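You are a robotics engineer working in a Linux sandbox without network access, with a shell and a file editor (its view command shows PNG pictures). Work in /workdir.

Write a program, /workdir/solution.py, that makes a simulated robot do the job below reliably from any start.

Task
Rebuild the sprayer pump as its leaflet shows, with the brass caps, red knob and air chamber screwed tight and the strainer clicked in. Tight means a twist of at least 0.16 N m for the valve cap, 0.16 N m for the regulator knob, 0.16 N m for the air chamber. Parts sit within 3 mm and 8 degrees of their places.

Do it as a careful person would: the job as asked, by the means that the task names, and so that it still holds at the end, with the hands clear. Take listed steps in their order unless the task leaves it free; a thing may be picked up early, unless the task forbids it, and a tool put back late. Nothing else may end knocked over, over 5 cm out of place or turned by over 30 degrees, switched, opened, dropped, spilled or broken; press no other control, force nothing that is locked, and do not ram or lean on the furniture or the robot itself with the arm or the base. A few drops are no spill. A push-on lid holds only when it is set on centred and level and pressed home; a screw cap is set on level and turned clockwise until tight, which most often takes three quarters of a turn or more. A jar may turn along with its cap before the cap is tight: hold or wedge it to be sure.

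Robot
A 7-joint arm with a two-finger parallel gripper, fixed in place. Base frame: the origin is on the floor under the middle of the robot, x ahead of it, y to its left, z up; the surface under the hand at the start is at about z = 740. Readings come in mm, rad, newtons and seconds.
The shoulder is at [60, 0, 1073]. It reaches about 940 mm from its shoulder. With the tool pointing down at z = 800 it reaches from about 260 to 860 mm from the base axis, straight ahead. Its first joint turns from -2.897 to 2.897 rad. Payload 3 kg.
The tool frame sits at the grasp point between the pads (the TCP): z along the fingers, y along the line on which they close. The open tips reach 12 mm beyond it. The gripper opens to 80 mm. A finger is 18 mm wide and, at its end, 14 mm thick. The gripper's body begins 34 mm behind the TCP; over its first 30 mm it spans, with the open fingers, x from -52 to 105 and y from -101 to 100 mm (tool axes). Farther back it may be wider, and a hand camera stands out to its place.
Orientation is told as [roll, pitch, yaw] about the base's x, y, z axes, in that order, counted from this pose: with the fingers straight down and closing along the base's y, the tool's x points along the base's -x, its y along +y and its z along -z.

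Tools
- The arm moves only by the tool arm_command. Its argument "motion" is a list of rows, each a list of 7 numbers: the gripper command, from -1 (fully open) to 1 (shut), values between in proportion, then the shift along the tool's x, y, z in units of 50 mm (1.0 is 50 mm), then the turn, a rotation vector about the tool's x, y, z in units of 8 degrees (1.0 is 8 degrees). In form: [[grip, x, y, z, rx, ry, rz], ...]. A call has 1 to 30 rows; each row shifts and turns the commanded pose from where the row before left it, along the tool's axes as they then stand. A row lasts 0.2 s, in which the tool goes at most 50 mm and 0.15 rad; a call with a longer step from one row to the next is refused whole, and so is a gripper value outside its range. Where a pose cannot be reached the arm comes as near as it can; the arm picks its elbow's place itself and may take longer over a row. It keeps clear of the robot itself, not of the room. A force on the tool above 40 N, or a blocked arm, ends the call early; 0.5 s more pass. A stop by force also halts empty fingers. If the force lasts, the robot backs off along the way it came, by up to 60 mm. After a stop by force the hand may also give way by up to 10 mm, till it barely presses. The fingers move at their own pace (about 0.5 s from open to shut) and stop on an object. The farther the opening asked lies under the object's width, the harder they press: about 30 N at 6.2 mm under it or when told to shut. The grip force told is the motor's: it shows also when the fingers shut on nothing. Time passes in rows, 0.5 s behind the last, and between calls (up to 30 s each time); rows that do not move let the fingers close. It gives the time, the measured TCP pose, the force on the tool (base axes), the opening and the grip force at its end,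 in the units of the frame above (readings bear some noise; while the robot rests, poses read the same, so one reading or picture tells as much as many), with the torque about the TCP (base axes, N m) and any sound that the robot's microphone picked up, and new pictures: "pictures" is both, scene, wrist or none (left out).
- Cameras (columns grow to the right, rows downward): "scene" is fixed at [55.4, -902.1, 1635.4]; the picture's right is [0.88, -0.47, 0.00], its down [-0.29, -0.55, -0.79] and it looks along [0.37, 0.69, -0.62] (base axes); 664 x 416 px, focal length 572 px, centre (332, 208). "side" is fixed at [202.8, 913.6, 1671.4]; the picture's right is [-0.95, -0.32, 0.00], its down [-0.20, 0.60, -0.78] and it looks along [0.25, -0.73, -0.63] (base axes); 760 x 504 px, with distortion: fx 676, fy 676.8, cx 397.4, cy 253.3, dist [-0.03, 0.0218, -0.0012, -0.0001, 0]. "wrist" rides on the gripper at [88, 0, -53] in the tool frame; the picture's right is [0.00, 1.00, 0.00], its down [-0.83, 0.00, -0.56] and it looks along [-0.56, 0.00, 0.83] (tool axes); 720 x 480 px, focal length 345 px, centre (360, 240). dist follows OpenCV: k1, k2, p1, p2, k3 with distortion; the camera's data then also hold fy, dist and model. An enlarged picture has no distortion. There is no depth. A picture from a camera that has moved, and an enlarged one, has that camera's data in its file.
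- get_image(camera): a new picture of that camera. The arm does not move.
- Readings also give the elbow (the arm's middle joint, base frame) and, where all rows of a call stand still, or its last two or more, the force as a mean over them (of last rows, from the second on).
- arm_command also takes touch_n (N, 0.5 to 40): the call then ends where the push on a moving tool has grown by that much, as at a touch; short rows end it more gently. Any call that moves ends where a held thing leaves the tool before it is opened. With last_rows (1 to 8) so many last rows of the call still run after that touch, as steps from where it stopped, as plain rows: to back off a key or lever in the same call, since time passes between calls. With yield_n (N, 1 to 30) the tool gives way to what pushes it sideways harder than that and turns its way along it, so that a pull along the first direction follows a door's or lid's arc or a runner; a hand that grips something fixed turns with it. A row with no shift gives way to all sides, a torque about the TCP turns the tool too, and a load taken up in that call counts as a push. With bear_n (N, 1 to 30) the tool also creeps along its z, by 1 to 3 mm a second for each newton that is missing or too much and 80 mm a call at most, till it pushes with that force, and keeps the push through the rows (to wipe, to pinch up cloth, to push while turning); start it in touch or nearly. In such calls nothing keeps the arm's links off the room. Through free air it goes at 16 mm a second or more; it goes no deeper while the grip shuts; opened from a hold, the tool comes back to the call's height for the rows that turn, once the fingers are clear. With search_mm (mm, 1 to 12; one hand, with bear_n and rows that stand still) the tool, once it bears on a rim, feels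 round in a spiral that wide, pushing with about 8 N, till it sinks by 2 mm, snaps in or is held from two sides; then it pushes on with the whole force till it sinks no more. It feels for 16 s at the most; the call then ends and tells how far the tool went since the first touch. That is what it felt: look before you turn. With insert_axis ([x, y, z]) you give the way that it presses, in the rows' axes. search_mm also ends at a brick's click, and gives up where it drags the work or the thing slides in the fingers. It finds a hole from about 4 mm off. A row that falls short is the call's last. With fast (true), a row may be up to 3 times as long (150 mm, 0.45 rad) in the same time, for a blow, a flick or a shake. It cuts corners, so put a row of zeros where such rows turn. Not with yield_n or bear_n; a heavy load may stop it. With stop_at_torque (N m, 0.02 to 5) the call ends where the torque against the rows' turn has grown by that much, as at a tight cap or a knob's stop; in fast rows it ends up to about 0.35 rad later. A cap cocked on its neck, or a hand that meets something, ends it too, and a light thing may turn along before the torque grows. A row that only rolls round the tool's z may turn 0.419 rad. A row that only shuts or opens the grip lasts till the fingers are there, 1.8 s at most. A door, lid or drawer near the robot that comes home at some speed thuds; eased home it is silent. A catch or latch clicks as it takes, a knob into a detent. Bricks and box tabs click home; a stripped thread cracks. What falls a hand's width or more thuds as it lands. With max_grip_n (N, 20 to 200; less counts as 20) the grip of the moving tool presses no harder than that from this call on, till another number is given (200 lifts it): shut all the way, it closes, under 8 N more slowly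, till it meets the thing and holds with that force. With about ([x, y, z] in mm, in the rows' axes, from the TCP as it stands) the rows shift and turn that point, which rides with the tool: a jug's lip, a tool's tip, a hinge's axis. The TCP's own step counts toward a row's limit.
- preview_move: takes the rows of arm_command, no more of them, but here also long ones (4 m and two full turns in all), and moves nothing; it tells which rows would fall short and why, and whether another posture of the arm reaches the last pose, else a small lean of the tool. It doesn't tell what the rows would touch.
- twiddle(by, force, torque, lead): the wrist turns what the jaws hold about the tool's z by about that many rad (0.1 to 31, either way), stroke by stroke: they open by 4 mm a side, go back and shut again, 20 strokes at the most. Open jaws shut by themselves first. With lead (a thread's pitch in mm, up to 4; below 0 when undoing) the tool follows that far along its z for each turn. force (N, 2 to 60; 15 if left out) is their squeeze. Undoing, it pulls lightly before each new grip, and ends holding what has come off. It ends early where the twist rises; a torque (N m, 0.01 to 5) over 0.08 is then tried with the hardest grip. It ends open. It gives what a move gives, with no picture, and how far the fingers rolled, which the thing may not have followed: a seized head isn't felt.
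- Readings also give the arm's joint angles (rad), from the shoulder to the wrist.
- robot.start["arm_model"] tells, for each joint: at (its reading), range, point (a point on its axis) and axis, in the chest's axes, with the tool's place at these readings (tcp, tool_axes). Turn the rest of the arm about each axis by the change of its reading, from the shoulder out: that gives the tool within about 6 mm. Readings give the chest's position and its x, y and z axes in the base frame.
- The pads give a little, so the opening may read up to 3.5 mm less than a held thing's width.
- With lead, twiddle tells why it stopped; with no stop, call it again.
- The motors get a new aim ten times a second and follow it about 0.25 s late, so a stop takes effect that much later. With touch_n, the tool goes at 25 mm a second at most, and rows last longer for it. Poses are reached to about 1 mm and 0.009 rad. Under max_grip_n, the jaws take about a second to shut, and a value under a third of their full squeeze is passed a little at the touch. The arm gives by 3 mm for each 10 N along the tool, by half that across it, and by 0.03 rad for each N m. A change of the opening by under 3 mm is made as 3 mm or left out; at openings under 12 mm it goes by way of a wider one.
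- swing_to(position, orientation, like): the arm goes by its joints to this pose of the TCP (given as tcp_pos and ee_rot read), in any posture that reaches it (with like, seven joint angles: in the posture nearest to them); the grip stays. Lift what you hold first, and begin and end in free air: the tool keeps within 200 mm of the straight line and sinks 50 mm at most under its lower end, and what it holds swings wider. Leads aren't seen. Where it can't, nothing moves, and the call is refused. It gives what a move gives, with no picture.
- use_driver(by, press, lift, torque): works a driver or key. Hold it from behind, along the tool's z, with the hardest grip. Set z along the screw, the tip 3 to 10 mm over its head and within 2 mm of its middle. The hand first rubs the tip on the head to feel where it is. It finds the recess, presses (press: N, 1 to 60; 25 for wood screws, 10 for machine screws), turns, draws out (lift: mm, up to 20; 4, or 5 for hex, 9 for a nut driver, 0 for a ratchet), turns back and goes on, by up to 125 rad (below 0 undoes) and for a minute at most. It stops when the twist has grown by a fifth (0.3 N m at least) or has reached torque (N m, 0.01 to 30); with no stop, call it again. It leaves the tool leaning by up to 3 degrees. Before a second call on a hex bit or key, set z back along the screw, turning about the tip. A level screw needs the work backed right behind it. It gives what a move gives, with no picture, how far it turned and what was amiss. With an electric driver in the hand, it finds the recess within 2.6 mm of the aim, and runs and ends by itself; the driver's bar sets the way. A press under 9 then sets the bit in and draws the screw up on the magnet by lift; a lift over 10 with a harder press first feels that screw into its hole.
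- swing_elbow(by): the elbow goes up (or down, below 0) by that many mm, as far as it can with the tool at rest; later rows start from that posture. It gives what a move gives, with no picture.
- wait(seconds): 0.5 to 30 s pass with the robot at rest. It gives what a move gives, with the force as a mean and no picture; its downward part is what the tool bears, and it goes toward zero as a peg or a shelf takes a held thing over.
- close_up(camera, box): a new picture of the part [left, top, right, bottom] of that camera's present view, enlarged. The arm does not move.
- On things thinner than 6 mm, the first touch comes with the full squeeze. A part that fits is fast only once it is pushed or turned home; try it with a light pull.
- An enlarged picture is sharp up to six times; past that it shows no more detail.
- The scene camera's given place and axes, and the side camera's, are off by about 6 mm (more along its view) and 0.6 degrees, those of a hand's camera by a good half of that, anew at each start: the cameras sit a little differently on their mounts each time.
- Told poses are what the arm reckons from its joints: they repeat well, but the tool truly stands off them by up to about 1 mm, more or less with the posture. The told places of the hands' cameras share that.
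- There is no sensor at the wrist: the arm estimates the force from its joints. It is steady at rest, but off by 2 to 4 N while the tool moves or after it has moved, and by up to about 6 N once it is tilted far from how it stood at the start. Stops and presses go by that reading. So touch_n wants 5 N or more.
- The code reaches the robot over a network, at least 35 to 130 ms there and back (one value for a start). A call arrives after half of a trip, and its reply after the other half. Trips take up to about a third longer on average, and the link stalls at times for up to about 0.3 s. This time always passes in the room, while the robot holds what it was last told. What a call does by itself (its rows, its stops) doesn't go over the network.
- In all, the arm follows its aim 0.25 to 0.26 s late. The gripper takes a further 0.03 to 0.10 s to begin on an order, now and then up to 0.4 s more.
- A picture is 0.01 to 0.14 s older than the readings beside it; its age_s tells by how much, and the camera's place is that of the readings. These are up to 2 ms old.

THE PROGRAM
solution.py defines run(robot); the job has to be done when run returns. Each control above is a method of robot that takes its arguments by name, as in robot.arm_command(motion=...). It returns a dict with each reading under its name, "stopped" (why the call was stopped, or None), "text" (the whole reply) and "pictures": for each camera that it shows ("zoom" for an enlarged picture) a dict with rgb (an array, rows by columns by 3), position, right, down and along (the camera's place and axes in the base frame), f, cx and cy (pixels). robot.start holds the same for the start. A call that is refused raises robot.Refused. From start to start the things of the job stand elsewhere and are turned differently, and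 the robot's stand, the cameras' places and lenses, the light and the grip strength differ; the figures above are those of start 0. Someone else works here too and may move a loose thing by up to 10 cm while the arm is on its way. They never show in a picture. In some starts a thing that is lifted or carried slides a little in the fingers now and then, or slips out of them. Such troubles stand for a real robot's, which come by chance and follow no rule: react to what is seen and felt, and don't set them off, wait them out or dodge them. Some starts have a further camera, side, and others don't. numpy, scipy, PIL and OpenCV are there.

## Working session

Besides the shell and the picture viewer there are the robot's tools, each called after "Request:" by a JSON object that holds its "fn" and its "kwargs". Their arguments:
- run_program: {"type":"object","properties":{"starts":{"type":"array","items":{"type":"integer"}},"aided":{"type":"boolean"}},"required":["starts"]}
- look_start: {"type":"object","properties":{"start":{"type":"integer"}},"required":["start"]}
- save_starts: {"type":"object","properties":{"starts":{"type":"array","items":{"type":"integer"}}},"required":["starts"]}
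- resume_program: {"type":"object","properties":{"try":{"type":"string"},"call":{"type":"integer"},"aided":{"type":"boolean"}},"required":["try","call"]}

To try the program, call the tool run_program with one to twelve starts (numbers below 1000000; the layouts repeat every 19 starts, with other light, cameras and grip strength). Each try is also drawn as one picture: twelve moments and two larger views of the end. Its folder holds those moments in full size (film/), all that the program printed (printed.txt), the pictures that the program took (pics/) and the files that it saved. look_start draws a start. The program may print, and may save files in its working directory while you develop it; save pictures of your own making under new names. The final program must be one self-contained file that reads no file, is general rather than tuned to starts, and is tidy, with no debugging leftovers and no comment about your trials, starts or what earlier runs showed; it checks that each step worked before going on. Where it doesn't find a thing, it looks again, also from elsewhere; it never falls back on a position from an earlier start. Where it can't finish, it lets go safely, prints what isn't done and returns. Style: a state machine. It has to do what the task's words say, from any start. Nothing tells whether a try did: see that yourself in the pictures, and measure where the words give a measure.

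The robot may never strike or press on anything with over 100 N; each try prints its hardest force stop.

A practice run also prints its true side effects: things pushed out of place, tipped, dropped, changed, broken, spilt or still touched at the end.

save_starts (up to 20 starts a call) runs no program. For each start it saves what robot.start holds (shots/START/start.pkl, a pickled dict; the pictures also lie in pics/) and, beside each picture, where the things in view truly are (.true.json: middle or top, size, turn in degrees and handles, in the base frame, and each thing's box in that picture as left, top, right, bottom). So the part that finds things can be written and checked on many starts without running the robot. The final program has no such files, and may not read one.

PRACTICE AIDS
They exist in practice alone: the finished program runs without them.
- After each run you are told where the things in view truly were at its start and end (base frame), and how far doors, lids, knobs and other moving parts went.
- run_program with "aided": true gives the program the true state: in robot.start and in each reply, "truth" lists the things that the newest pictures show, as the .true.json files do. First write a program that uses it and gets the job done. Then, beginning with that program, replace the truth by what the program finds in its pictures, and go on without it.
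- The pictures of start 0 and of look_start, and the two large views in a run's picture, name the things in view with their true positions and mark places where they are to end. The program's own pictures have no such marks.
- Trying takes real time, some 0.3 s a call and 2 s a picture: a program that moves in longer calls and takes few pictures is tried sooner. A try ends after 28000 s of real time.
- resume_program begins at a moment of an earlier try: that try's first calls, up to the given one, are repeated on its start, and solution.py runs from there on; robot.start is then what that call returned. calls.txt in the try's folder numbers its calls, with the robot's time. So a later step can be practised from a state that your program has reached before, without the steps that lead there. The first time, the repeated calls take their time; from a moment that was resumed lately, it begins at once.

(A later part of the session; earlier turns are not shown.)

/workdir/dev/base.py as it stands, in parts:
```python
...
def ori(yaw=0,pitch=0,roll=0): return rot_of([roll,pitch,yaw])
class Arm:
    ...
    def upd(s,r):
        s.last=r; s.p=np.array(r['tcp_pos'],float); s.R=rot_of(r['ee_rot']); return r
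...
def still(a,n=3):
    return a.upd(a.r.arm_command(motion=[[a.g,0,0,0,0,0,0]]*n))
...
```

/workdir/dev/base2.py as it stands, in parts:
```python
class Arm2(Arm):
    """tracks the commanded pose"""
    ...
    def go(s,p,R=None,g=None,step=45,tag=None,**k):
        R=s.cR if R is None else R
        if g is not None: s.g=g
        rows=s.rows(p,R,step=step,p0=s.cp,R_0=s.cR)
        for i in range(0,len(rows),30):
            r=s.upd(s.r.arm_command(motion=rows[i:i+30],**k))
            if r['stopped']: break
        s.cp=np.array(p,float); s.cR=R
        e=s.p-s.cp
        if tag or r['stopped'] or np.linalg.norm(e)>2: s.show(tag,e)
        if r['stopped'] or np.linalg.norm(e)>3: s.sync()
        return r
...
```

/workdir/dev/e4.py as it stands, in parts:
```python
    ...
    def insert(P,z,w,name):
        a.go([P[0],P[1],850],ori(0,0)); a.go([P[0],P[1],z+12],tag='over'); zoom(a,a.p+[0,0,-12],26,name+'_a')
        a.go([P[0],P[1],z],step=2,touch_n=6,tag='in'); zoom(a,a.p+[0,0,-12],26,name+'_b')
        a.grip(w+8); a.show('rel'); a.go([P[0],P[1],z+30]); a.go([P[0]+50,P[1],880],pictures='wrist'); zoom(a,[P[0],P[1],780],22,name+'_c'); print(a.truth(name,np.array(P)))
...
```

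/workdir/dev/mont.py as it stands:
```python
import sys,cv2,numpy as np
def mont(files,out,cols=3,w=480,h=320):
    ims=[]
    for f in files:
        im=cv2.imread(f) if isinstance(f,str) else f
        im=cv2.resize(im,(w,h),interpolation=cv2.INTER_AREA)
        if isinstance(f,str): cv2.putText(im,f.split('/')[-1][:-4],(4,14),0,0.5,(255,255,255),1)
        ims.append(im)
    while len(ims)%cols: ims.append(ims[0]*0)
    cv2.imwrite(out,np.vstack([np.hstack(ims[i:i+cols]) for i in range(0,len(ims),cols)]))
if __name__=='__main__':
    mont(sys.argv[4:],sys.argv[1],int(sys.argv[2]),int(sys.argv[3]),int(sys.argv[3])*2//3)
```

```bash
cd /workdir; cd $(ls -d runs/* | tail -1); head -c 2500 printed.txt; python3 /workdir/dev/mont.py ../../pics/m1.png 3 480 probe*_zoom.png
```

```text
swing t 0.8 [434.1, 200.3, 1101.4] err [ 0.  -0.1  0. ] [0.0, 0.0, -0.002] F [0.0, -0.1, 0.0] T [0.02, -0.02, 0.07] op 80.0 0.0 
time_s: 0.8
tcp_pos: [434.1, 200.3, 1101.4]
ee_rot: [0.0, 0.0, -0.002]
wrist_force: [0.0, -0.1, 0.0]
ft_torque: [0.02, -0.02, 0.07]
opening: 80.0
gripper_force: 0.0
joint angles: [0.492, -0.398, 0.0, 2.405, 0.0, 1.134, 0.492]
elbow: [18.8, -22.0, 1396.0]
chest position: [-0.2, -0.0, 1073.0]
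chest axes: [[1.0, 0.0, 0.0], [0.0, 1.0, 0.0], [0.0, 0.0, 1.0]]
[0. 1. 0.] [0.  0.4 0.3] [0.0, 0.0, -0.002]
[-0.1  1.7  0. ] [0.3 1.  0.1] [0.0, 0.0, -0.002]
[-0.3  0.9  0.1] [-0.6  1.1  0.5] [0.0, 0.0, -0.002]
[-0.3  0.8  0. ] [-0.3  1.   0.4] [0.0, 0.0, -0.002]
None t 38.2 [629.3, -38.9, 850.8] err [-0.7  2.1  0.8] [0.0, 0.0, -0.002] F [1.2, 1.3, 0.8] T [-0.27, 0.01, -0.24] op 80.0 0.0 
[-0.2  1.   0.6] [-0.3  1.   0.4] [0.0, 0.0, -0.002]
None t 47.2 [698.1, -178.4, 850.4] err [0.1 2.6 0.4] [-0.002, 0.0, -0.002] F [0.6, -0.6, -0.5] T [-0.01, -0.16, -0.02] op 80.0 0.1 
[-0.2  1.6  0.4] [0.  1.7 0.6] [0.0, 0.0, -0.002]
[0.3 1.4 0.6] [0.1 1.5 0.4] [0.0, 0.0, -0.002]
[-0.2  0.9  1.1] [0.3 0.9 0.2] [0.0, 0.0, -0.002]
None t 71.6 [400.3, -178.0, 900.4] err [0.3 2.  0.4] [0.007, 0.904, 1.581] F [4.1, 1.4, 0.7] T [-0.02, 0.22, -0.45] op 20.1 0.1 
swing t 72.5 [400.4, -180.1, 900.3] err [ 0.4 -0.1  0.3] [0.005, 0.902, 1.578] F [3.9, 2.3, 1.0] T [-0.22, 0.1, -0.32] op 20.1 0.0 
[-0.061, -0.084, -0.15, 2.77, -1.417, 0.902, -0.586] [114.0, -16.0, 1394.9]
None t 78.5 [400.3, -180.6, 754.7] err [ 0.3 -0.6  4.7] [0.0, 0.897, 1.571] F [4.1, 0.2, 1.7] T [0.19, 0.02, -0.33] op 20.1 0.0 stopped in row 22: the force on the tool changed by as much 
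0.9 h 14.700000000000045
swing t 82.7 [400.5, -181.0, 900.4] err [ 0.5 -1.   0.4] [0.002, 1.051, 1.571] F [4.0, -0.2, 0.9] T [-0.05, -0.03, -0.39] op 20.1 0.1 
[-0.026, -0.023, -0.108, 2.756, -1.463, 1.049, -0.475] [134.1, -11.2, 1391.1]
None t 88.5 [400.5, -179.7, 762.8] err [ 0.5  0.3 12.8] [0.003, 1.049, 1.571] F [3.4, 1.1, 6.8] T [0.62, 0.04, -0.27] op 20.1 0.0 stopped in row 20: the force on the tool changed by as much 
1.05 h 22.799999999999955
swing t 92.5 [399.7, -180.1, 899.8] err [-0.3 -0.1 -0.2] [0.002, 1.248, 1.578] F [4.3, 0.6, 1.0] T [0.27, -0.14, -0.29] op 20.1 0.0 
[0.031, 0.08, -0.065, 2.733, -1.497, 1.248, -0.346] [167.9, -1.9, 1380.9]
None t 97.7 [400.3, -180.0, 775.0] err [ 0.3  0.  25. ] [0.002, 1.245, 1.576] F [0.0, 5.4, 13.6] T [1.2, -0.17, -0.03] op 20.1 0.1 stopped in row 17: the force on the 
```

View /workdir/pics/m1.png

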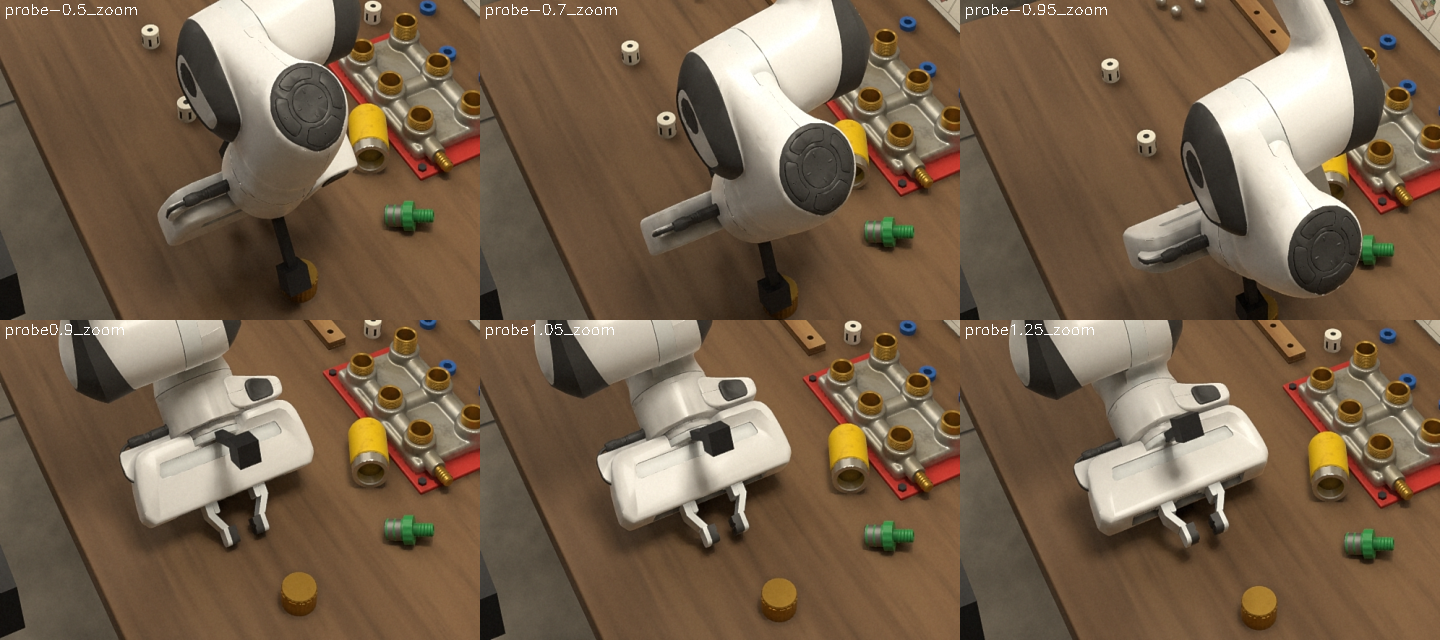

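```bash
cd /workdir
cat > dev/e6.py <<'EOF'
def run(robot):
    a=Arm2(robot); R=ori(0,0); out=open('log.txt','w')
    def E(): return (a.p-a.cp).round(1).tolist()
    P=np.array([630,-111,850.])
    a.go(P); print('arrive',E(),a.last['ee_rot'],file=out)
    for w in (0.5,1,3): a.upd(robot.wait(seconds=w)); print('wait',w,E(),file=out)
    o=[]
    for k in range(12): a.go(a.cp+[0,0.25,0]); o.append(E()[1])
    print('ysteps',o,file=out); o=[]
    for k in range(12): a.go(a.cp+[0,-0.25,0]); o.append(E()[1])
    print('-ysteps',o,file=out); o=[]
    for k in range(8): a.go(a.cp+[0.25,0,0]); o.append(E()[0])
    print('xsteps',o,file=out)
    for d in ([0,200,0],[0,-200,0],[-150,0,0],[100,0,0],[0,200,0],[0,-200,0]):
        a.go(P+d); a.go(P); e=[E()]; still(a,3); e.append(E()); a.go(P-[0,0,40]); e.append(E()); a.go(P-[0,0,48],step=2); e.append(E()); print(d,e,a.last['ee_rot'],file=out); a.go(P)
    for d in ([0,200,0],[0,-200,0],[-150,0,0],[100,0,0]):
        a.go(P+d); a.go(P); e=[E()]; a.upd(robot.swing_to(position=list(P-[0,0,40]),orientation=[0,0,0],like=a.last['joint angles'])); a.cp=P-[0,0,40]; e.append(E()); a.go(P-[0,0,48],step=2); e.append(E()); print('swing',d,e,a.last['ee_rot'],file=out); a.go(P)
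    out.close()
EOF
cat dev/base.py dev/base2.py dev/e6.py | sed "s/or np.linalg.norm(e)>2: s.show/or np.linalg.norm(e)>4: s.show/; s/np.linalg.norm(e)>3: s.sync/np.linalg.norm(e)>6: s.sync/" > solution.py
```

```text
(no output)
```

Request:
{"fn": "run_program", "kwargs": {"starts": [0]}}

```text
start 0: the program ran to its end; ended at 106 s after 92 calls; force stops 0; side effects: none; picture: runs/007_start0/film.png
truly, at the start (base frame, mm): valve seat middle [767.0, -125.0, 744.0], turned 46.0 degrees; valve ball middle [550.0, 207.0, 748.0], turned 165.0 degrees; valve seat middle [826.0, 132.0, 744.0], turned 154.0 degrees; valve ball middle [587.0, 209.0, 748.0], turned -107.0 degrees; valve seat middle [747.0, -66.0, 744.0], turned 153.0 degrees; valve ball middle [572.0, 274.0, 748.0], turned -109.0 degrees; valve seat middle [775.0, 20.0, 744.0], turned -170.0 degrees; valve ball middle [541.0, 237.0, 748.0], turned -92.0 degrees; valve cage middle [421.0, 131.0, 751.0], turned 94.0 degrees; valve cage middle [700.0, 39.0, 751.0], turned 45.0 degrees; valve cage middle [410.0, -8.0, 751.0], turned -4.0 degrees; regulator plunger middle [779.0, 258.0, 754.0], turned -142.0 degrees; regulator spring middle [777.0, 125.0, 751.0], turned 44.0 degrees; sealing ring middle [680.0, -285.0, 757.0], turned -90.0 degrees; valve cap middle [491.0, -37.0, 751.0], turned -106.0 degrees; valve cap middle [774.0, -218.0, 751.0], turned -17.0 degrees
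truly, at the end (base frame, mm): valve seat middle [767.0, -125.0, 744.0], turned 46.0 degrees; valve ball middle [550.0, 207.0, 748.0], turned 165.0 degrees; valve seat middle [826.0, 132.0, 744.0], turned 154.0 degrees; valve ball middle [587.0, 209.0, 748.0], turned -107.0 degrees; valve seat middle [747.0, -66.0, 744.0], turned 153.0 degrees; valve ball middle [572.0, 274.0, 748.0], turned -109.0 degrees; valve seat middle [775.0, 20.0, 744.0], turned -170.0 degrees; valve ball middle [541.0, 237.0, 748.0], turned -92.0 degrees; valve cage middle [421.0, 131.0, 751.0], turned 94.0 degrees; valve cage middle [700.0, 39.0, 751.0], turned 45.0 degrees; valve cage middle [410.0, -8.0, 751.0], turned -4.0 degrees; regulator plunger middle [779.0, 258.0, 754.0], turned -142.0 degrees; regulator spring middle [777.0, 125.0, 751.0], turned 44.0 degrees; sealing ring middle [680.0, -285.0, 757.0], turned -90.0 degrees; valve cap middle [491.0, -37.0, 751.0], turned -106.0 degrees; valve cap middle [774.0, -218.0, 751.0], turned -17.0 degrees
```

```bash
cd /workdir; cat $(ls -d runs/* | tail -1)/log.txt
```

```text
arrive [1.1, 0.6, 0.2] [0.0, 0.0, -0.002]
wait 0.5 [1.1, 0.6, 0.1]
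wait 1 [1.1, 0.6, 0.2]
wait 3 [1.1, 0.6, 0.2]
ysteps [0.3, 0.1, -0.2, -0.4, -0.7, -0.9, -1.2, -0.3, -0.7, -0.9, -1.2, -1.4]
-ysteps [-1.2, -0.9, -0.7, -0.4, -0.2, -0.2, 0.2, 0.4, -0.5, -0.1, 0.2, 0.4]
xsteps [1.2, 1.0, 0.8, 0.5, 0.2, 0.3, 0.1, -0.1]
[0, 200, 0] [[0.2, -0.4, 0.1], [0.2, 0.0, 0.3], [0.7, -0.3, 1.4], [0.7, -0.4, 0.3]] [0.0, 0.0, -0.002]
[0, -200, 0] [[0.6, -0.3, 0.4], [0.5, -0.1, 0.4], [0.7, -0.4, 0.3], [0.0, 0.3, 0.3]] [0.0, 0.0, -0.002]
[-150, 0, 0] [[0.7, -0.1, 0.3], [0.2, 0.3, 0.4], [0.1, 0.0, 0.7], [0.2, -0.5, 0.3]] [0.0, 0.0, -0.002]
[100, 0, 0] [[-0.3, -0.1, 0.5], [0.3, -0.1, 0.4], [1.0, -0.8, 1.1], [0.5, -0.4, 0.9]] [0.0, 0.0, -0.002]
[0, 200, 0] [[0.5, 0.6, 1.0], [0.2, -0.2, -0.2], [0.1, -0.7, 0.2], [0.7, -0.4, 0.4]] [0.0, 0.0, -0.002]
[0, -200, 0] [[0.2, 1.4, 1.0], [0.4, -0.3, 0.8], [0.2, -0.6, 1.0], [0.2, -0.7, 0.0]] [0.0, 0.0, -0.002]
swing [0, 200, 0] [[-0.2, -0.4, 0.3], [-0.3, -0.3, -0.1], [0.3, -0.6, 0.5]] [0.0, 0.0, -0.002]
swing [0, -200, 0] [[-0.1, 0.3, 0.2], [0.2, -0.4, 0.2], [-0.4, -0.2, -0.3]] [0.0, 0.0, -0.002]
swing [-150, 0, 0] [[0.7, -0.1, 0.1], [0.2, -0.1, -0.2], [0.2, -0.1, 0.3]] [0.0, 0.0, -0.002]
swing [100, 0, 0] [[-0.1, 0.3, 0.2], [0.0, 0.4, -0.1], [0.1, 0.2, -0.1]] [0.0, 0.0, -0.002]
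```

```bash
cd /workdir
mkdir -p src; cat > src/10_core.py <<'EOF'
"""Rebuilds the sprayer pump from its loose parts, in the order of its leaflet.

Lengths are in mm, angles in rad. The tool is always held with its closing axis level, so that
its orientation is a yaw about the vertical and a pitch about that axis (above 0: camera side up).
"""
from dataclasses import dataclass, field

import cv2
import numpy as np
from scipy.ndimage import gaussian_filter1d, map_coordinates
from scipy.optimize import least_squares
from scipy.spatial.transform import Rotation

# ------------------------------------------------------------------------------------ geometry

UP = np.array([0.0, 0.0, 1.0])
TABLE_Z = 740.0
SHOULDER = np.array([60.0, 0.0, 1073.0])
WRIST_BACK, WRIST_ASIDE = 207.0, 88.0   # from the TCP to the arm's wrist: along the tool, across it
WRIST_REACH = 705.0
YAW_RANGE = (-1.85, 3.40)               # what the last joint allows, counted from the arm's bearing
CAMERA_AT = np.array([88.0, 0.0, -53.0])
CAMERA_AXES = np.array([[0.0, -0.827, -0.562], [1.0, 0.0, 0.0], [0.0, -0.562, 0.827]])
TIP = 12.0                              # how far the fingertips reach beyond the TCP


def unit(v):
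    return v / np.linalg.norm(v, axis=-1, keepdims=True)


def wrap(angle):
    return (angle + np.pi) % (2 * np.pi) - np.pi


def level(angle):
    """The level unit vector of a bearing."""
    return np.array([np.cos(angle), np.sin(angle), 0.0])


def turn_z(angle):
    c, s = np.cos(angle), np.sin(angle)
    return np.array([[c, -s, 0.0], [s, c, 0.0], [0.0, 0.0, 1.0]])


def tool_axes(yaw, pitch=0.0):
    c, s = np.cos(pitch), np.sin(pitch)
    return turn_z(yaw) @ np.array([[-c, 0.0, -s], [0.0, 1.0, 0.0], [s, 0.0, -c]])


def bearing(point):
    return np.arctan2(point[1], point[0] - SHOULDER[0])


def at_height(point, z):
    return np.array([point[0], point[1], z], float)


def apart(a, b):
    """The level distance of two points."""
    return float(np.hypot(a[0] - b[0], a[1] - b[1]))


def circle(count):
    angles = np.arange(count) * 2 * np.pi / count
    return np.column_stack([np.cos(angles), np.sin(angles), np.zeros(count)])


def stretch(pos, yaw, pitch=0.0):
    """How far the arm's wrist has to be from the shoulder for this pose."""
    z = tool_axes(yaw, pitch)[:, 2]
    span = pos - WRIST_BACK * z - SHOULDER
    along = span @ z
    return float(np.hypot(along, np.linalg.norm(span - along * z) - WRIST_ASIDE))


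def usable_yaw(yaw, pos):
    """The same yaw, give or take whole turns, within the last joint's range at pos; or None."""
    turned = (yaw - bearing(pos) - YAW_RANGE[0]) % (2 * np.pi) + YAW_RANGE[0]
    return bearing(pos) + turned if turned <= YAW_RANGE[1] else None


def camera_pose(eye, yaw, pitch):
    """The TCP's place that puts the hand camera at eye, drawn in as far as the reach demands."""
    pos = eye - tool_axes(yaw, pitch) @ CAMERA_AT
    while stretch(pos, yaw, pitch) > WRIST_REACH:
        pos = pos - 5.0 * level(bearing(pos))
    return pos


class Trouble(Exception):
    """A step did not go as planned."""


class Dropped(Trouble):
    """The held part has left the fingers."""

EOF
cat > src/20_arm.py <<'EOF'

# ------------------------------------------------------------------------------------- the arm

class Arm:
    """Absolute moves on top of the robot's relative rows; keeps count of the commanded pose."""

    def __init__(self, robot):
        self.robot = robot
        self.read(robot.start)
        self.aim = self.pos.copy()
        self.yaw, self.pitch = self.reply["ee_rot"][2], self.reply["ee_rot"][1]
        self.width = self.opening

    def read(self, reply):
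        self.reply = reply
        self.pos = np.array(reply["tcp_pos"], float)
        self.axes = Rotation.from_euler("xyz", reply["ee_rot"]).as_matrix() @ tool_axes(0.0)
        self.opening = reply["opening"]
        self.force = np.array(reply.get("mean force", reply["wrist_force"]), float)
        return reply

    def row(self, shift=(0.0, 0.0, 0.0), turn=(0.0, 0.0, 0.0)):
        grip = np.clip(1.0 - self.width / 40.0, -1.0, 1.0)
        return [float(v) for v in (grip, *np.divide(shift, 50.0), *np.divide(turn, np.radians(8.0)))]

    def rows_through(self, poses, step):
        rows, last = [], np.array([*self.aim, self.yaw, self.pitch])
        for pose in poses:
            change = pose - last
            count = int(np.ceil(max(np.linalg.norm(change[:3]) / step, np.hypot(*change[3:]) / 0.14, 1e-6)))
            for i in range(count):
                a, b = last + change * i / count, last + change * (i + 1) / count
                axes = tool_axes(*a[3:])
                turn = Rotation.from_matrix(axes.T @ tool_axes(*b[3:])).as_rotvec()
                rows.append(self.row(axes.T @ (b - a)[:3], turn))
            last = pose
        return rows

    def send(self, rows, **options):
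        """Runs rows; gives the reason why they were cut short, if they were."""
        for i in range(0, len(rows), 30):
            reply = self.read(self.robot.arm_command(motion=rows[i:i + 30], **options))
            if reply["stopped"]:
                return reply["stopped"]
        return None

    def follow(self, *poses, step=45.0, rest=0):
        """Goes through free air by way of poses (x, y, z, yaw, pitch), then rests for some rows."""
        poses = [np.array(pose, float) for pose in poses]
        stopped = self.send(self.rows_through(poses, step) + [self.row()] * rest)
        self.aim, self.yaw, self.pitch = poses[-1][:3], poses[-1][3], poses[-1][4]
        if stopped or np.linalg.norm(self.pos - self.aim) > 6.0:
            self.take_stock()
            raise Trouble(stopped or "the arm fell short of its goal")

    def move(self, pos, yaw=None, pitch=None, **options):
        self.follow((*pos, self.yaw if yaw is None else yaw, self.pitch if pitch is None else pitch), **options)

    def take_stock(self):
        """Takes the measured pose for the commanded one, after a call that ended who knows where."""
        across = self.axes[:, 1]
        yaw = np.arctan2(-across[0], across[1])
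        middle = bearing(self.pos) + np.mean(YAW_RANGE)
        self.aim, self.yaw = self.pos.copy(), middle + wrap(yaw - middle)
        self.pitch = np.arctan2(self.axes[2, 0], -self.axes[2, 2])

    def anchor(self):
        """Sets the robot's commanded pose to the one counted here. Only in free air."""
        self.read(self.robot.swing_to(position=[float(v) for v in self.aim], like=self.reply["joint angles"],
                                      orientation=[0.0, float(self.pitch), float(wrap(self.yaw))]))

    def grip(self, width, **options):
        self.width = width
        self.send([self.row()], **options)

EOF
cat > src/30_view.py <<'EOF'

# ------------------------------------------------------------------------------------ pictures

WOOD_TINT = np.array([0.24, -0.29])     # log(red / green), log(blue / green) of the table's top


class View:
    """A picture with its camera. mount is the camera's shift and turn from its told pose."""

    def __init__(self, picture, mount=np.zeros(6), cast=np.zeros(2)):
        self.picture, self.cast = picture, cast
        self.rgb = np.asarray(picture["rgb"], np.float32)
        self.height, self.width = self.rgb.shape[:2]
        self.f, self.centre = picture["f"], np.array([picture["cx"], picture["cy"]]) - 0.5
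        u, _, vt = np.linalg.svd(np.column_stack([picture[key] for key in ("right", "down", "along")]))
        self.told = u @ vt
        self.remount(mount)

    def remount(self, mount):
        self.eye = self.picture["position"] + self.told @ mount[:3]
        self.axes = self.told @ Rotation.from_rotvec(mount[3:]).as_matrix()

    def project(self, points):
        seen = (points - self.eye) @ self.axes
        return self.centre + self.f * seen[..., :2] / np.maximum(seen[..., 2:], 1.0)

    def rays(self, pixels):
        flat = (np.asarray(pixels, float) - self.centre) / self.f
        return np.concatenate([flat, np.ones_like(flat[..., :1])], axis=-1) @ self.axes.T

    def on_plane(self, pixels, z):
        rays = self.rays(pixels)
        return self.eye + rays * (z - self.eye[2]) / np.minimum(rays[..., 2:], -1e-3)

    def scale(self, point):
        """Pixels to the millimetre at a point."""
        return self.f / max((point - self.eye) @ self.axes[:, 2], 1.0)

    def shows(self, pixels, margin=2.0):
        return np.all((pixels > margin) & (pixels < np.array([self.width, self.height]) - 1 - margin), axis=-1)

    def tints(self, blur=0.8):
        """Redness, blueness (both without the camera's cast) and brightness of each pixel."""
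        logs = np.log(cv2.GaussianBlur(self.rgb, (0, 0), blur) + 8.0)
        return logs[..., 0] - logs[..., 1] - self.cast[0], logs[..., 2] - logs[..., 1] - self.cast[1], logs[..., 1]

    def colour_cast(self):
        red, blue, _ = self.tints()
        wood = (abs(red - WOOD_TINT[0]) < 0.13) & (abs(blue - WOOD_TINT[1]) < 0.18)
        return self.cast + [np.median(red[wood]), np.median(blue[wood])] - WOOD_TINT


def sample(image, pixels):
    return map_coordinates(image, [pixels[..., 1], pixels[..., 0]], order=1, mode="nearest")


def outward(ring):
    """The outward normals of a closed, convex line of pixels."""
    tangents = np.roll(ring, -1, axis=0) - np.roll(ring, 1, axis=0)
    normals = unit(np.column_stack([tangents[:, 1], -tangents[:, 0]]) + 1e-9)
    return normals * np.sign(np.sum((ring - ring.mean(axis=0)) * normals))


def probe(image, pixels, normals, reach, blur, ridge=False):
    """Finds the steepest rise, or the brightest ridge, within reach along each normal.

    Gives the pixels found and their strength, which is 0 where there is no peak within reach.
    """
    step, pad = 0.25, int(12 * blur)
    offsets = np.arange(-int(reach / step) - pad, int(reach / step) + pad + 1) * step
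    profiles = sample(image, pixels[:, None] + normals[:, None] * offsets[:, None])
    response = gaussian_filter1d(profiles, blur / step, axis=1, order=1) * blur / step
    if ridge:
        response = -np.gradient(response, axis=1) * blur / step
    response = response[:, pad:-pad]
    best = response.argmax(axis=1)
    strength = response.max(axis=1) * ((best > 0) & (best < response.shape[1] - 1))
    return pixels + normals * offsets[pad:-pad][best][:, None], strength

EOF
cat > src/40_pump.py <<'EOF'

# ------------------------------------------------------------------------------------ the pump

# The pump's frame: origin on the table under its middle, x from the valve row to the back row.
PORTS = {"valve 1": (-34.0, 64.0, 47.0), "valve 2": (-34.0, 0.0, 47.0), "valve 3": (-34.0, -64.0, 47.0),
         "regulator": (34.0, 72.0, 55.0), "chamber": (34.0, 0.0, 47.0), "inlet": (34.0, -72.0, 47.0)}
BORE_FLOOR, BORE_RADIUS, RIM_RADIUS, DRAIN_RADIUS, NECK_RADIUS = 22.2, 12.0, 13.0, 4.3, 15.0
PLATE = (61.0, 111.0, 6.0)              # half length, half width, height


@dataclass
class Pump:
    origin: np.ndarray
    heading: float

    def place(self, local):
        return self.origin + np.asarray(local, float) @ turn_z(self.heading).T

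    def local(self, point):
        return (point - self.origin) @ turn_z(self.heading)

    def rim(self, port):
        return self.place(PORTS[port])


def spot_pump(view):
    """The best match of a red plate with six brass necks in a picture: (score, Pump)."""
    cell, half = 4.0, 34
    red, blue, _ = view.tints()
    xs, ys = np.arange(100.0, 1100.0, cell), np.arange(-900.0, 900.0, cell)
    ground = np.stack(np.meshgrid(xs, ys, [0.0], indexing="ij"), axis=-1)[:, :, 0]

    def from_above(mask, height):
        pixels = view.project(ground + UP * (TABLE_Z + height))
        return sample(mask.astype(np.float32), pixels) * view.shows(pixels)

    reds = from_above((red > 0.6) & (blue > -0.5), PLATE[2])
    brass = from_above((blue < -0.6) & (red < 0.75), 42.0)
    span = np.arange(-half, half + 1) * cell
    patch = np.stack(np.meshgrid(span, span, [0.0], indexing="ij"), axis=-1)[:, :, 0]
    best = (0.0, None)
    for heading in np.radians(np.arange(-180, 180, 4)):
        x, y, _ = np.moveaxis(patch @ turn_z(heading), -1, 0)
        port = np.min([np.hypot(x - px, y - py) for px, py, _ in PORTS.values()], axis=0)
        edge = np.maximum(abs(x) - PLATE[0], abs(y) - PLATE[1])
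        scores = []
        for image, inside, around in ((brass, port < 14, (port > 22) & (edge < 0)),
                                      (reds, (edge < 0) & (edge > -12), (edge < -24) | ((edge > 6) & (edge < 18)))):
            kernel = inside / inside.sum() - around / around.sum()
            scores.append(np.maximum(cv2.filter2D(image, -1, kernel.astype(np.float32)), 0.0))
        facing = np.cos(np.arctan2(ground[..., 1], ground[..., 0]) - heading) > 0
        score = np.sqrt(scores[0] * scores[1]) * facing
        i, j = np.unravel_index(score.argmax(), score.shape)
        if score[i, j] > best[0]:
            best = (float(score[i, j]), Pump(ground[i, j] + UP * TABLE_Z, heading))
    return best


def drain_holes(view, pump):
    """Pairs of a port's name and the pixel of the dark hole in its floor."""
    _, blue, light = view.tints()
    size = DRAIN_RADIUS * view.scale(pump.origin)
    brass = cv2.blur((blue < -0.4).astype(np.float32), (int(4 * size), int(4 * size)))
    dark = (blue > -0.35) & (light < np.median(light) - 0.35)
    _, _, stats, middles = cv2.connectedComponentsWithStats(dark.astype(np.uint8))
    pairs = []
    for (_, _, w, h, area), middle in zip(stats[1:], middles[1:]):
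        if 1.3 < area / size ** 2 < 5.5 and max(w, h) < 3.2 * size and sample(brass, middle[None])[0] > 0.5:
            spot = view.on_plane(middle, pump.origin[2] + BORE_FLOOR)
            pairs += [(port, middle) for port in PORTS if apart(pump.rim(port), spot) < 25.0]
    return pairs


def port_edges(view, pump, reach, drains):
    """Points of the ports' rims and floor holes (pump's frame), their pixels and the normals there."""
    grey = cv2.GaussianBlur(view.rgb[..., :2].mean(axis=2), (0, 0), 0.7)
    scale, found = view.scale(pump.origin), []
    for x, y, top in PORTS.values():
        for height, radius in [(top, RIM_RADIUS)] + [(BORE_FLOOR, DRAIN_RADIUS)] * drains:
            local = np.array([x, y, height]) + radius * circle(40)
            points = pump.place(local)
            pixels = view.project(points)
            normals, is_rim = outward(pixels), height == top
            seen, strength = probe(grey, pixels, normals, reach * scale, 0.4 * scale, ridge=is_rim)
            good = view.shows(pixels, 8.0) & (strength > 4.0)
            if not is_rim:
                rim = pump.place((x, y, top))
                good &= np.linalg.norm(view.on_plane(pixels, rim[2]) - rim, axis=1) < BORE_RADIUS - 1.0
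            found.append((local[good], seen[good], normals[good] / scale))
    return [np.concatenate(column) for column in zip(*found)]


def calibrate(views, pump):
    """Fits the pump's pose and the hand camera's mount to views of the empty ports.

    Gives the pump, the mount and the share of the edge points that agree with them.
    """
    def unpack(values):
        for view in views:
            view.remount(values[:6])
        return Pump(values[6:9], values[9])

    def fit(values, misses, spread):
        def residuals(v):
            priors = np.r_[v[:3] / 4.0, v[3:6] / 0.007, (v[8] - TABLE_Z) / 1.0]
            return np.concatenate(misses(unpack(v)) + [priors * spread])
        return least_squares(residuals, values, loss="soft_l1", f_scale=spread,
                             x_scale=[1, 1, 1, 0.003, 0.003, 0.003, 1, 1, 1, 0.01])

    holes = [(view, port, pixel) for view in views for port, pixel in drain_holes(view, pump)]
    if len({port for _, port, _ in holes}) < 4 or len({id(view) for view, _, _ in holes}) < 3:
        raise Trouble("the ports' floors are not to be seen")
    result = fit(np.r_[np.zeros(6), pump.origin, pump.heading], lambda p: [
        (view.project(p.place((*PORTS[port][:2], BORE_FLOOR))) - pixel) / view.scale(p.origin)
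        for view, port, pixel in holes], 0.5)
    for reach in (2.5, 1.5, 1.0, 1.0):
        pump = unpack(result.x)
        edges = [port_edges(view, pump, reach, drains=True) for view in views]
        result = fit(result.x, lambda p: [np.sum((view.project(p.place(local)) - seen) * normals, axis=1)
                                          for view, (local, seen, normals) in zip(views, edges)], 0.2)
    return unpack(result.x), result.x[:6], float(np.mean(abs(result.fun) < 0.3))

EOF
cat > build.sh <<'EOF'
#!/bin/bash
cd /workdir; cat src/*.py > dev/lib.py; cat dev/lib.py "$@" > solution.py
EOF
chmod +x build.sh; ./build.sh; cat > dev/t1.py <<'EOF'
import sys,pickle,json,time; sys.path.insert(0,'/workdir/dev')
from lib import *
for s in range(19):
    d=pickle.load(open(f'shots/{s}/start.pkl','rb')); o=[]
    ring=[t for c in ('scene','wrist','side') for t in json.load(open(f'shots/{s}/pics/000_{c}.true.json'))['things'] if 'ring' in t['name'] and 'seal' in t['name']][0]
    for c in ('wrist','scene'):
        t=time.time(); v=View(d['pictures'][c]); 
        sc,p=spot_pump(v); o.append((c,round(sc,2),p.origin[:2].tolist(),round(np.degrees(p.heading)),p.local(np.array(ring['centre']))[:2].round().tolist()) if p else None)
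    print(s,o,ring['yaw'],round(time.time()-t,1))
EOF
python3 dev/t1.py
```

```text
0 [('wrist', 0.64, [660.0, -116.0], 0, [20.0, -169.0]), ('scene', 0.62, [656.0, -128.0], 0, [24.0, -157.0])] -90.0 1.2
1 [('wrist', 0.72, [660.0, -108.0], 0, [20.0, -177.0]), ('scene', 0.45, [660.0, -116.0], 0, [20.0, -169.0])] -90.0 1.2
2 [('wrist', 0.71, [660.0, -56.0], 0, [20.0, -179.0]), ('scene', 0.63, [660.0, -60.0], 0, [20.0, -175.0])] -90.0 1.2
3 [('wrist', 0.61, [668.0, -56.0], 0, [12.0, -179.0]), ('scene', 0.66, [664.0, -40.0], 0, [16.0, -195.0])] -90.0 1.3
4 [('wrist', 0.71, [716.0, -164.0], 0, [16.0, -169.0]), ('scene', 0.64, [720.0, -160.0], 0, [12.0, -173.0])] -87.0 1.3
5 [('wrist', 0.74, [660.0, -208.0], 0, [20.0, -177.0]), ('scene', 0.66, [652.0, -224.0], 0, [28.0, -161.0])] -90.0 1.2
6 [('wrist', 0.58, [660.0, -12.0], 0, [20.0, -173.0]), ('scene', 0.62, [664.0, 12.0], 0, [16.0, -197.0])] -90.0 1.2
7 [('wrist', 0.65, [592.0, 420.0], 44, [18.0, -163.0]), ('scene', 0.65, [584.0, 428.0], 44, [18.0, -174.0])] -45.0 1.2
8 [('wrist', 0.71, [664.0, -60.0], 0, [16.0, -175.0]), ('scene', 0.66, [668.0, -64.0], 0, [12.0, -171.0])] -90.0 1.2
9 [('wrist', 0.74, [660.0, -108.0], 0, [20.0, -177.0]), ('scene', 0.68, [660.0, -108.0], 0, [20.0, -177.0])] -90.0 1.3
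10 [('wrist', 0.56, [660.0, 40.0], 0, [20.0, -175.0]), ('scene', 0.67, [672.0, 52.0], 0, [8.0, -187.0])] -90.0 1.2
11 [('wrist', 0.6, [660.0, -204.0], 0, [20.0, -181.0]), ('scene', 0.68, [652.0, -216.0], 0, [28.0, -169.0])] -90.0 1.3
12 [('wrist', 0.74, [664.0, 96.0], 0, [16.0, -181.0]), ('scene', 0.65, [664.0, 84.0], 0, [16.0, -169.0])] -90.0 1.2
13 [('wrist', 0.69, [460.0, -468.0], -44, [21.0, -180.0]), ('scene', 0.66, [464.0, -464.0], -44, [21.0, -186.0])] -135.0 1.3
14 [('wrist', 0.6, [660.0, 44.0], 0, [20.0, -179.0]), ('scene', 0.62, [672.0, 40.0], 0, [8.0, -175.0])] -90.0 1.3
15 [('wrist', 0.7, [664.0, -64.0], 0, [16.0, -171.0]), ('scene', 0.6, [660.0, -68.0], 0, [20.0, -167.0])] -90.0 1.2
16 [('wrist', 0.73, [660.0, -60.0], 0, [20.0, -175.0]), ('scene', 0.67, [668.0, -56.0], 0, [12.0, -179.0])] -90.0 1.2
17 [('wrist', 0.68, [652.0, -4.0], 0, [28.0, -181.0]), ('scene', 0.66, [660.0, -8.0], 0, [20.0, -177.0])] -90.0 1.3
18 [('wrist', 0.73, [660.0, -104.0], 0, [20.0, -181.0]), ('scene', 0.41, [668.0, -104.0], 0, [12.0, -181.0])] -90.0 1.2
```

```bash
cd /workdir; cat > dev/c1.py <<'EOF'
import pickle
def run(robot):
    arm=Arm(robot); D={}
    sc,pump=max((spot_pump(View(robot.start['pictures'][c])) for c in ('wrist','scene')),key=lambda b:b[0])
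    cast=View(robot.start['pictures']['wrist']).colour_cast()
    def zoom(points):
        C=arm.axes@CAMERA_AXES; d=(points-arm.pos-arm.axes@CAMERA_AT)@C; px=np.array([360,240])+345*d[:,:2]/d[:,2:]
        lo=np.clip(px.min(0),0,[700,460]); hi=np.clip(px.max(0),lo+20,[720,480])
        return robot.close_up(camera='wrist',box=[int(v) for v in (*lo,*hi)])['pictures']['zoom']
    az=bearing(pump.origin); views=[]; t=[]
    arm.move(at_height(arm.aim,max(arm.aim[2],1000)))
    for k,(eye,yaw,pitch) in enumerate([((-60,0,200),0,0),((0,0,240),1.5,0.5),((-20,0,280),0,0.3),((0,0,240),-1.5,0.5)]):
        yaw+=az; p=camera_pose(pump.place(eye),yaw,pitch)
        if k==0: arm.move(at_height(p,980),yaw,pitch); arm.anchor()
        arm.move(p,yaw,pitch,rest=2); t.append((arm.pos-arm.aim).round(1).tolist())
        pic=zoom(pump.place([(x,y,z) for x in (-65,65) for y in (-105,105) for z in (20,55)]))
        views.append(View(pic,cast=cast))
    D['cal']=[v.picture for v in views]; D['coarse']=(pump.origin,pump.heading); D['cast']=cast
    try:
        pump,mount,q=calibrate(views,pump)
    except Trouble as e: print(e); mount=np.zeros(6); q=0
    print(pump.origin.round(1),round(np.degrees(pump.heading),2),(mount*[1,1,1,1e3,1e3,1e3]).round(1),round(q,2))
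    D['pump']=(pump.origin,pump.heading); D['mount']=mount; D['survey']=[]
    for x,y in [(-190,-270),(20,-270),(20,20),(20,300),(-190,300),(-190,20)]:
        pitch=0.35 if x<-100 else 0; eye=pump.place((x,y,380 if x<-100 else 330)); yaw=pump.heading
        arm.move(camera_pose(eye,yaw,pitch),yaw,pitch,rest=1)
        D['survey'].append(robot.get_image(camera='wrist')['pictures']['wrist'])
    D['truth']=arm.reply.get('truth')
    pickle.dump(D,open('survey.pkl','wb'))
EOF
./build.sh dev/c1.py
```

```text
(no output)
```

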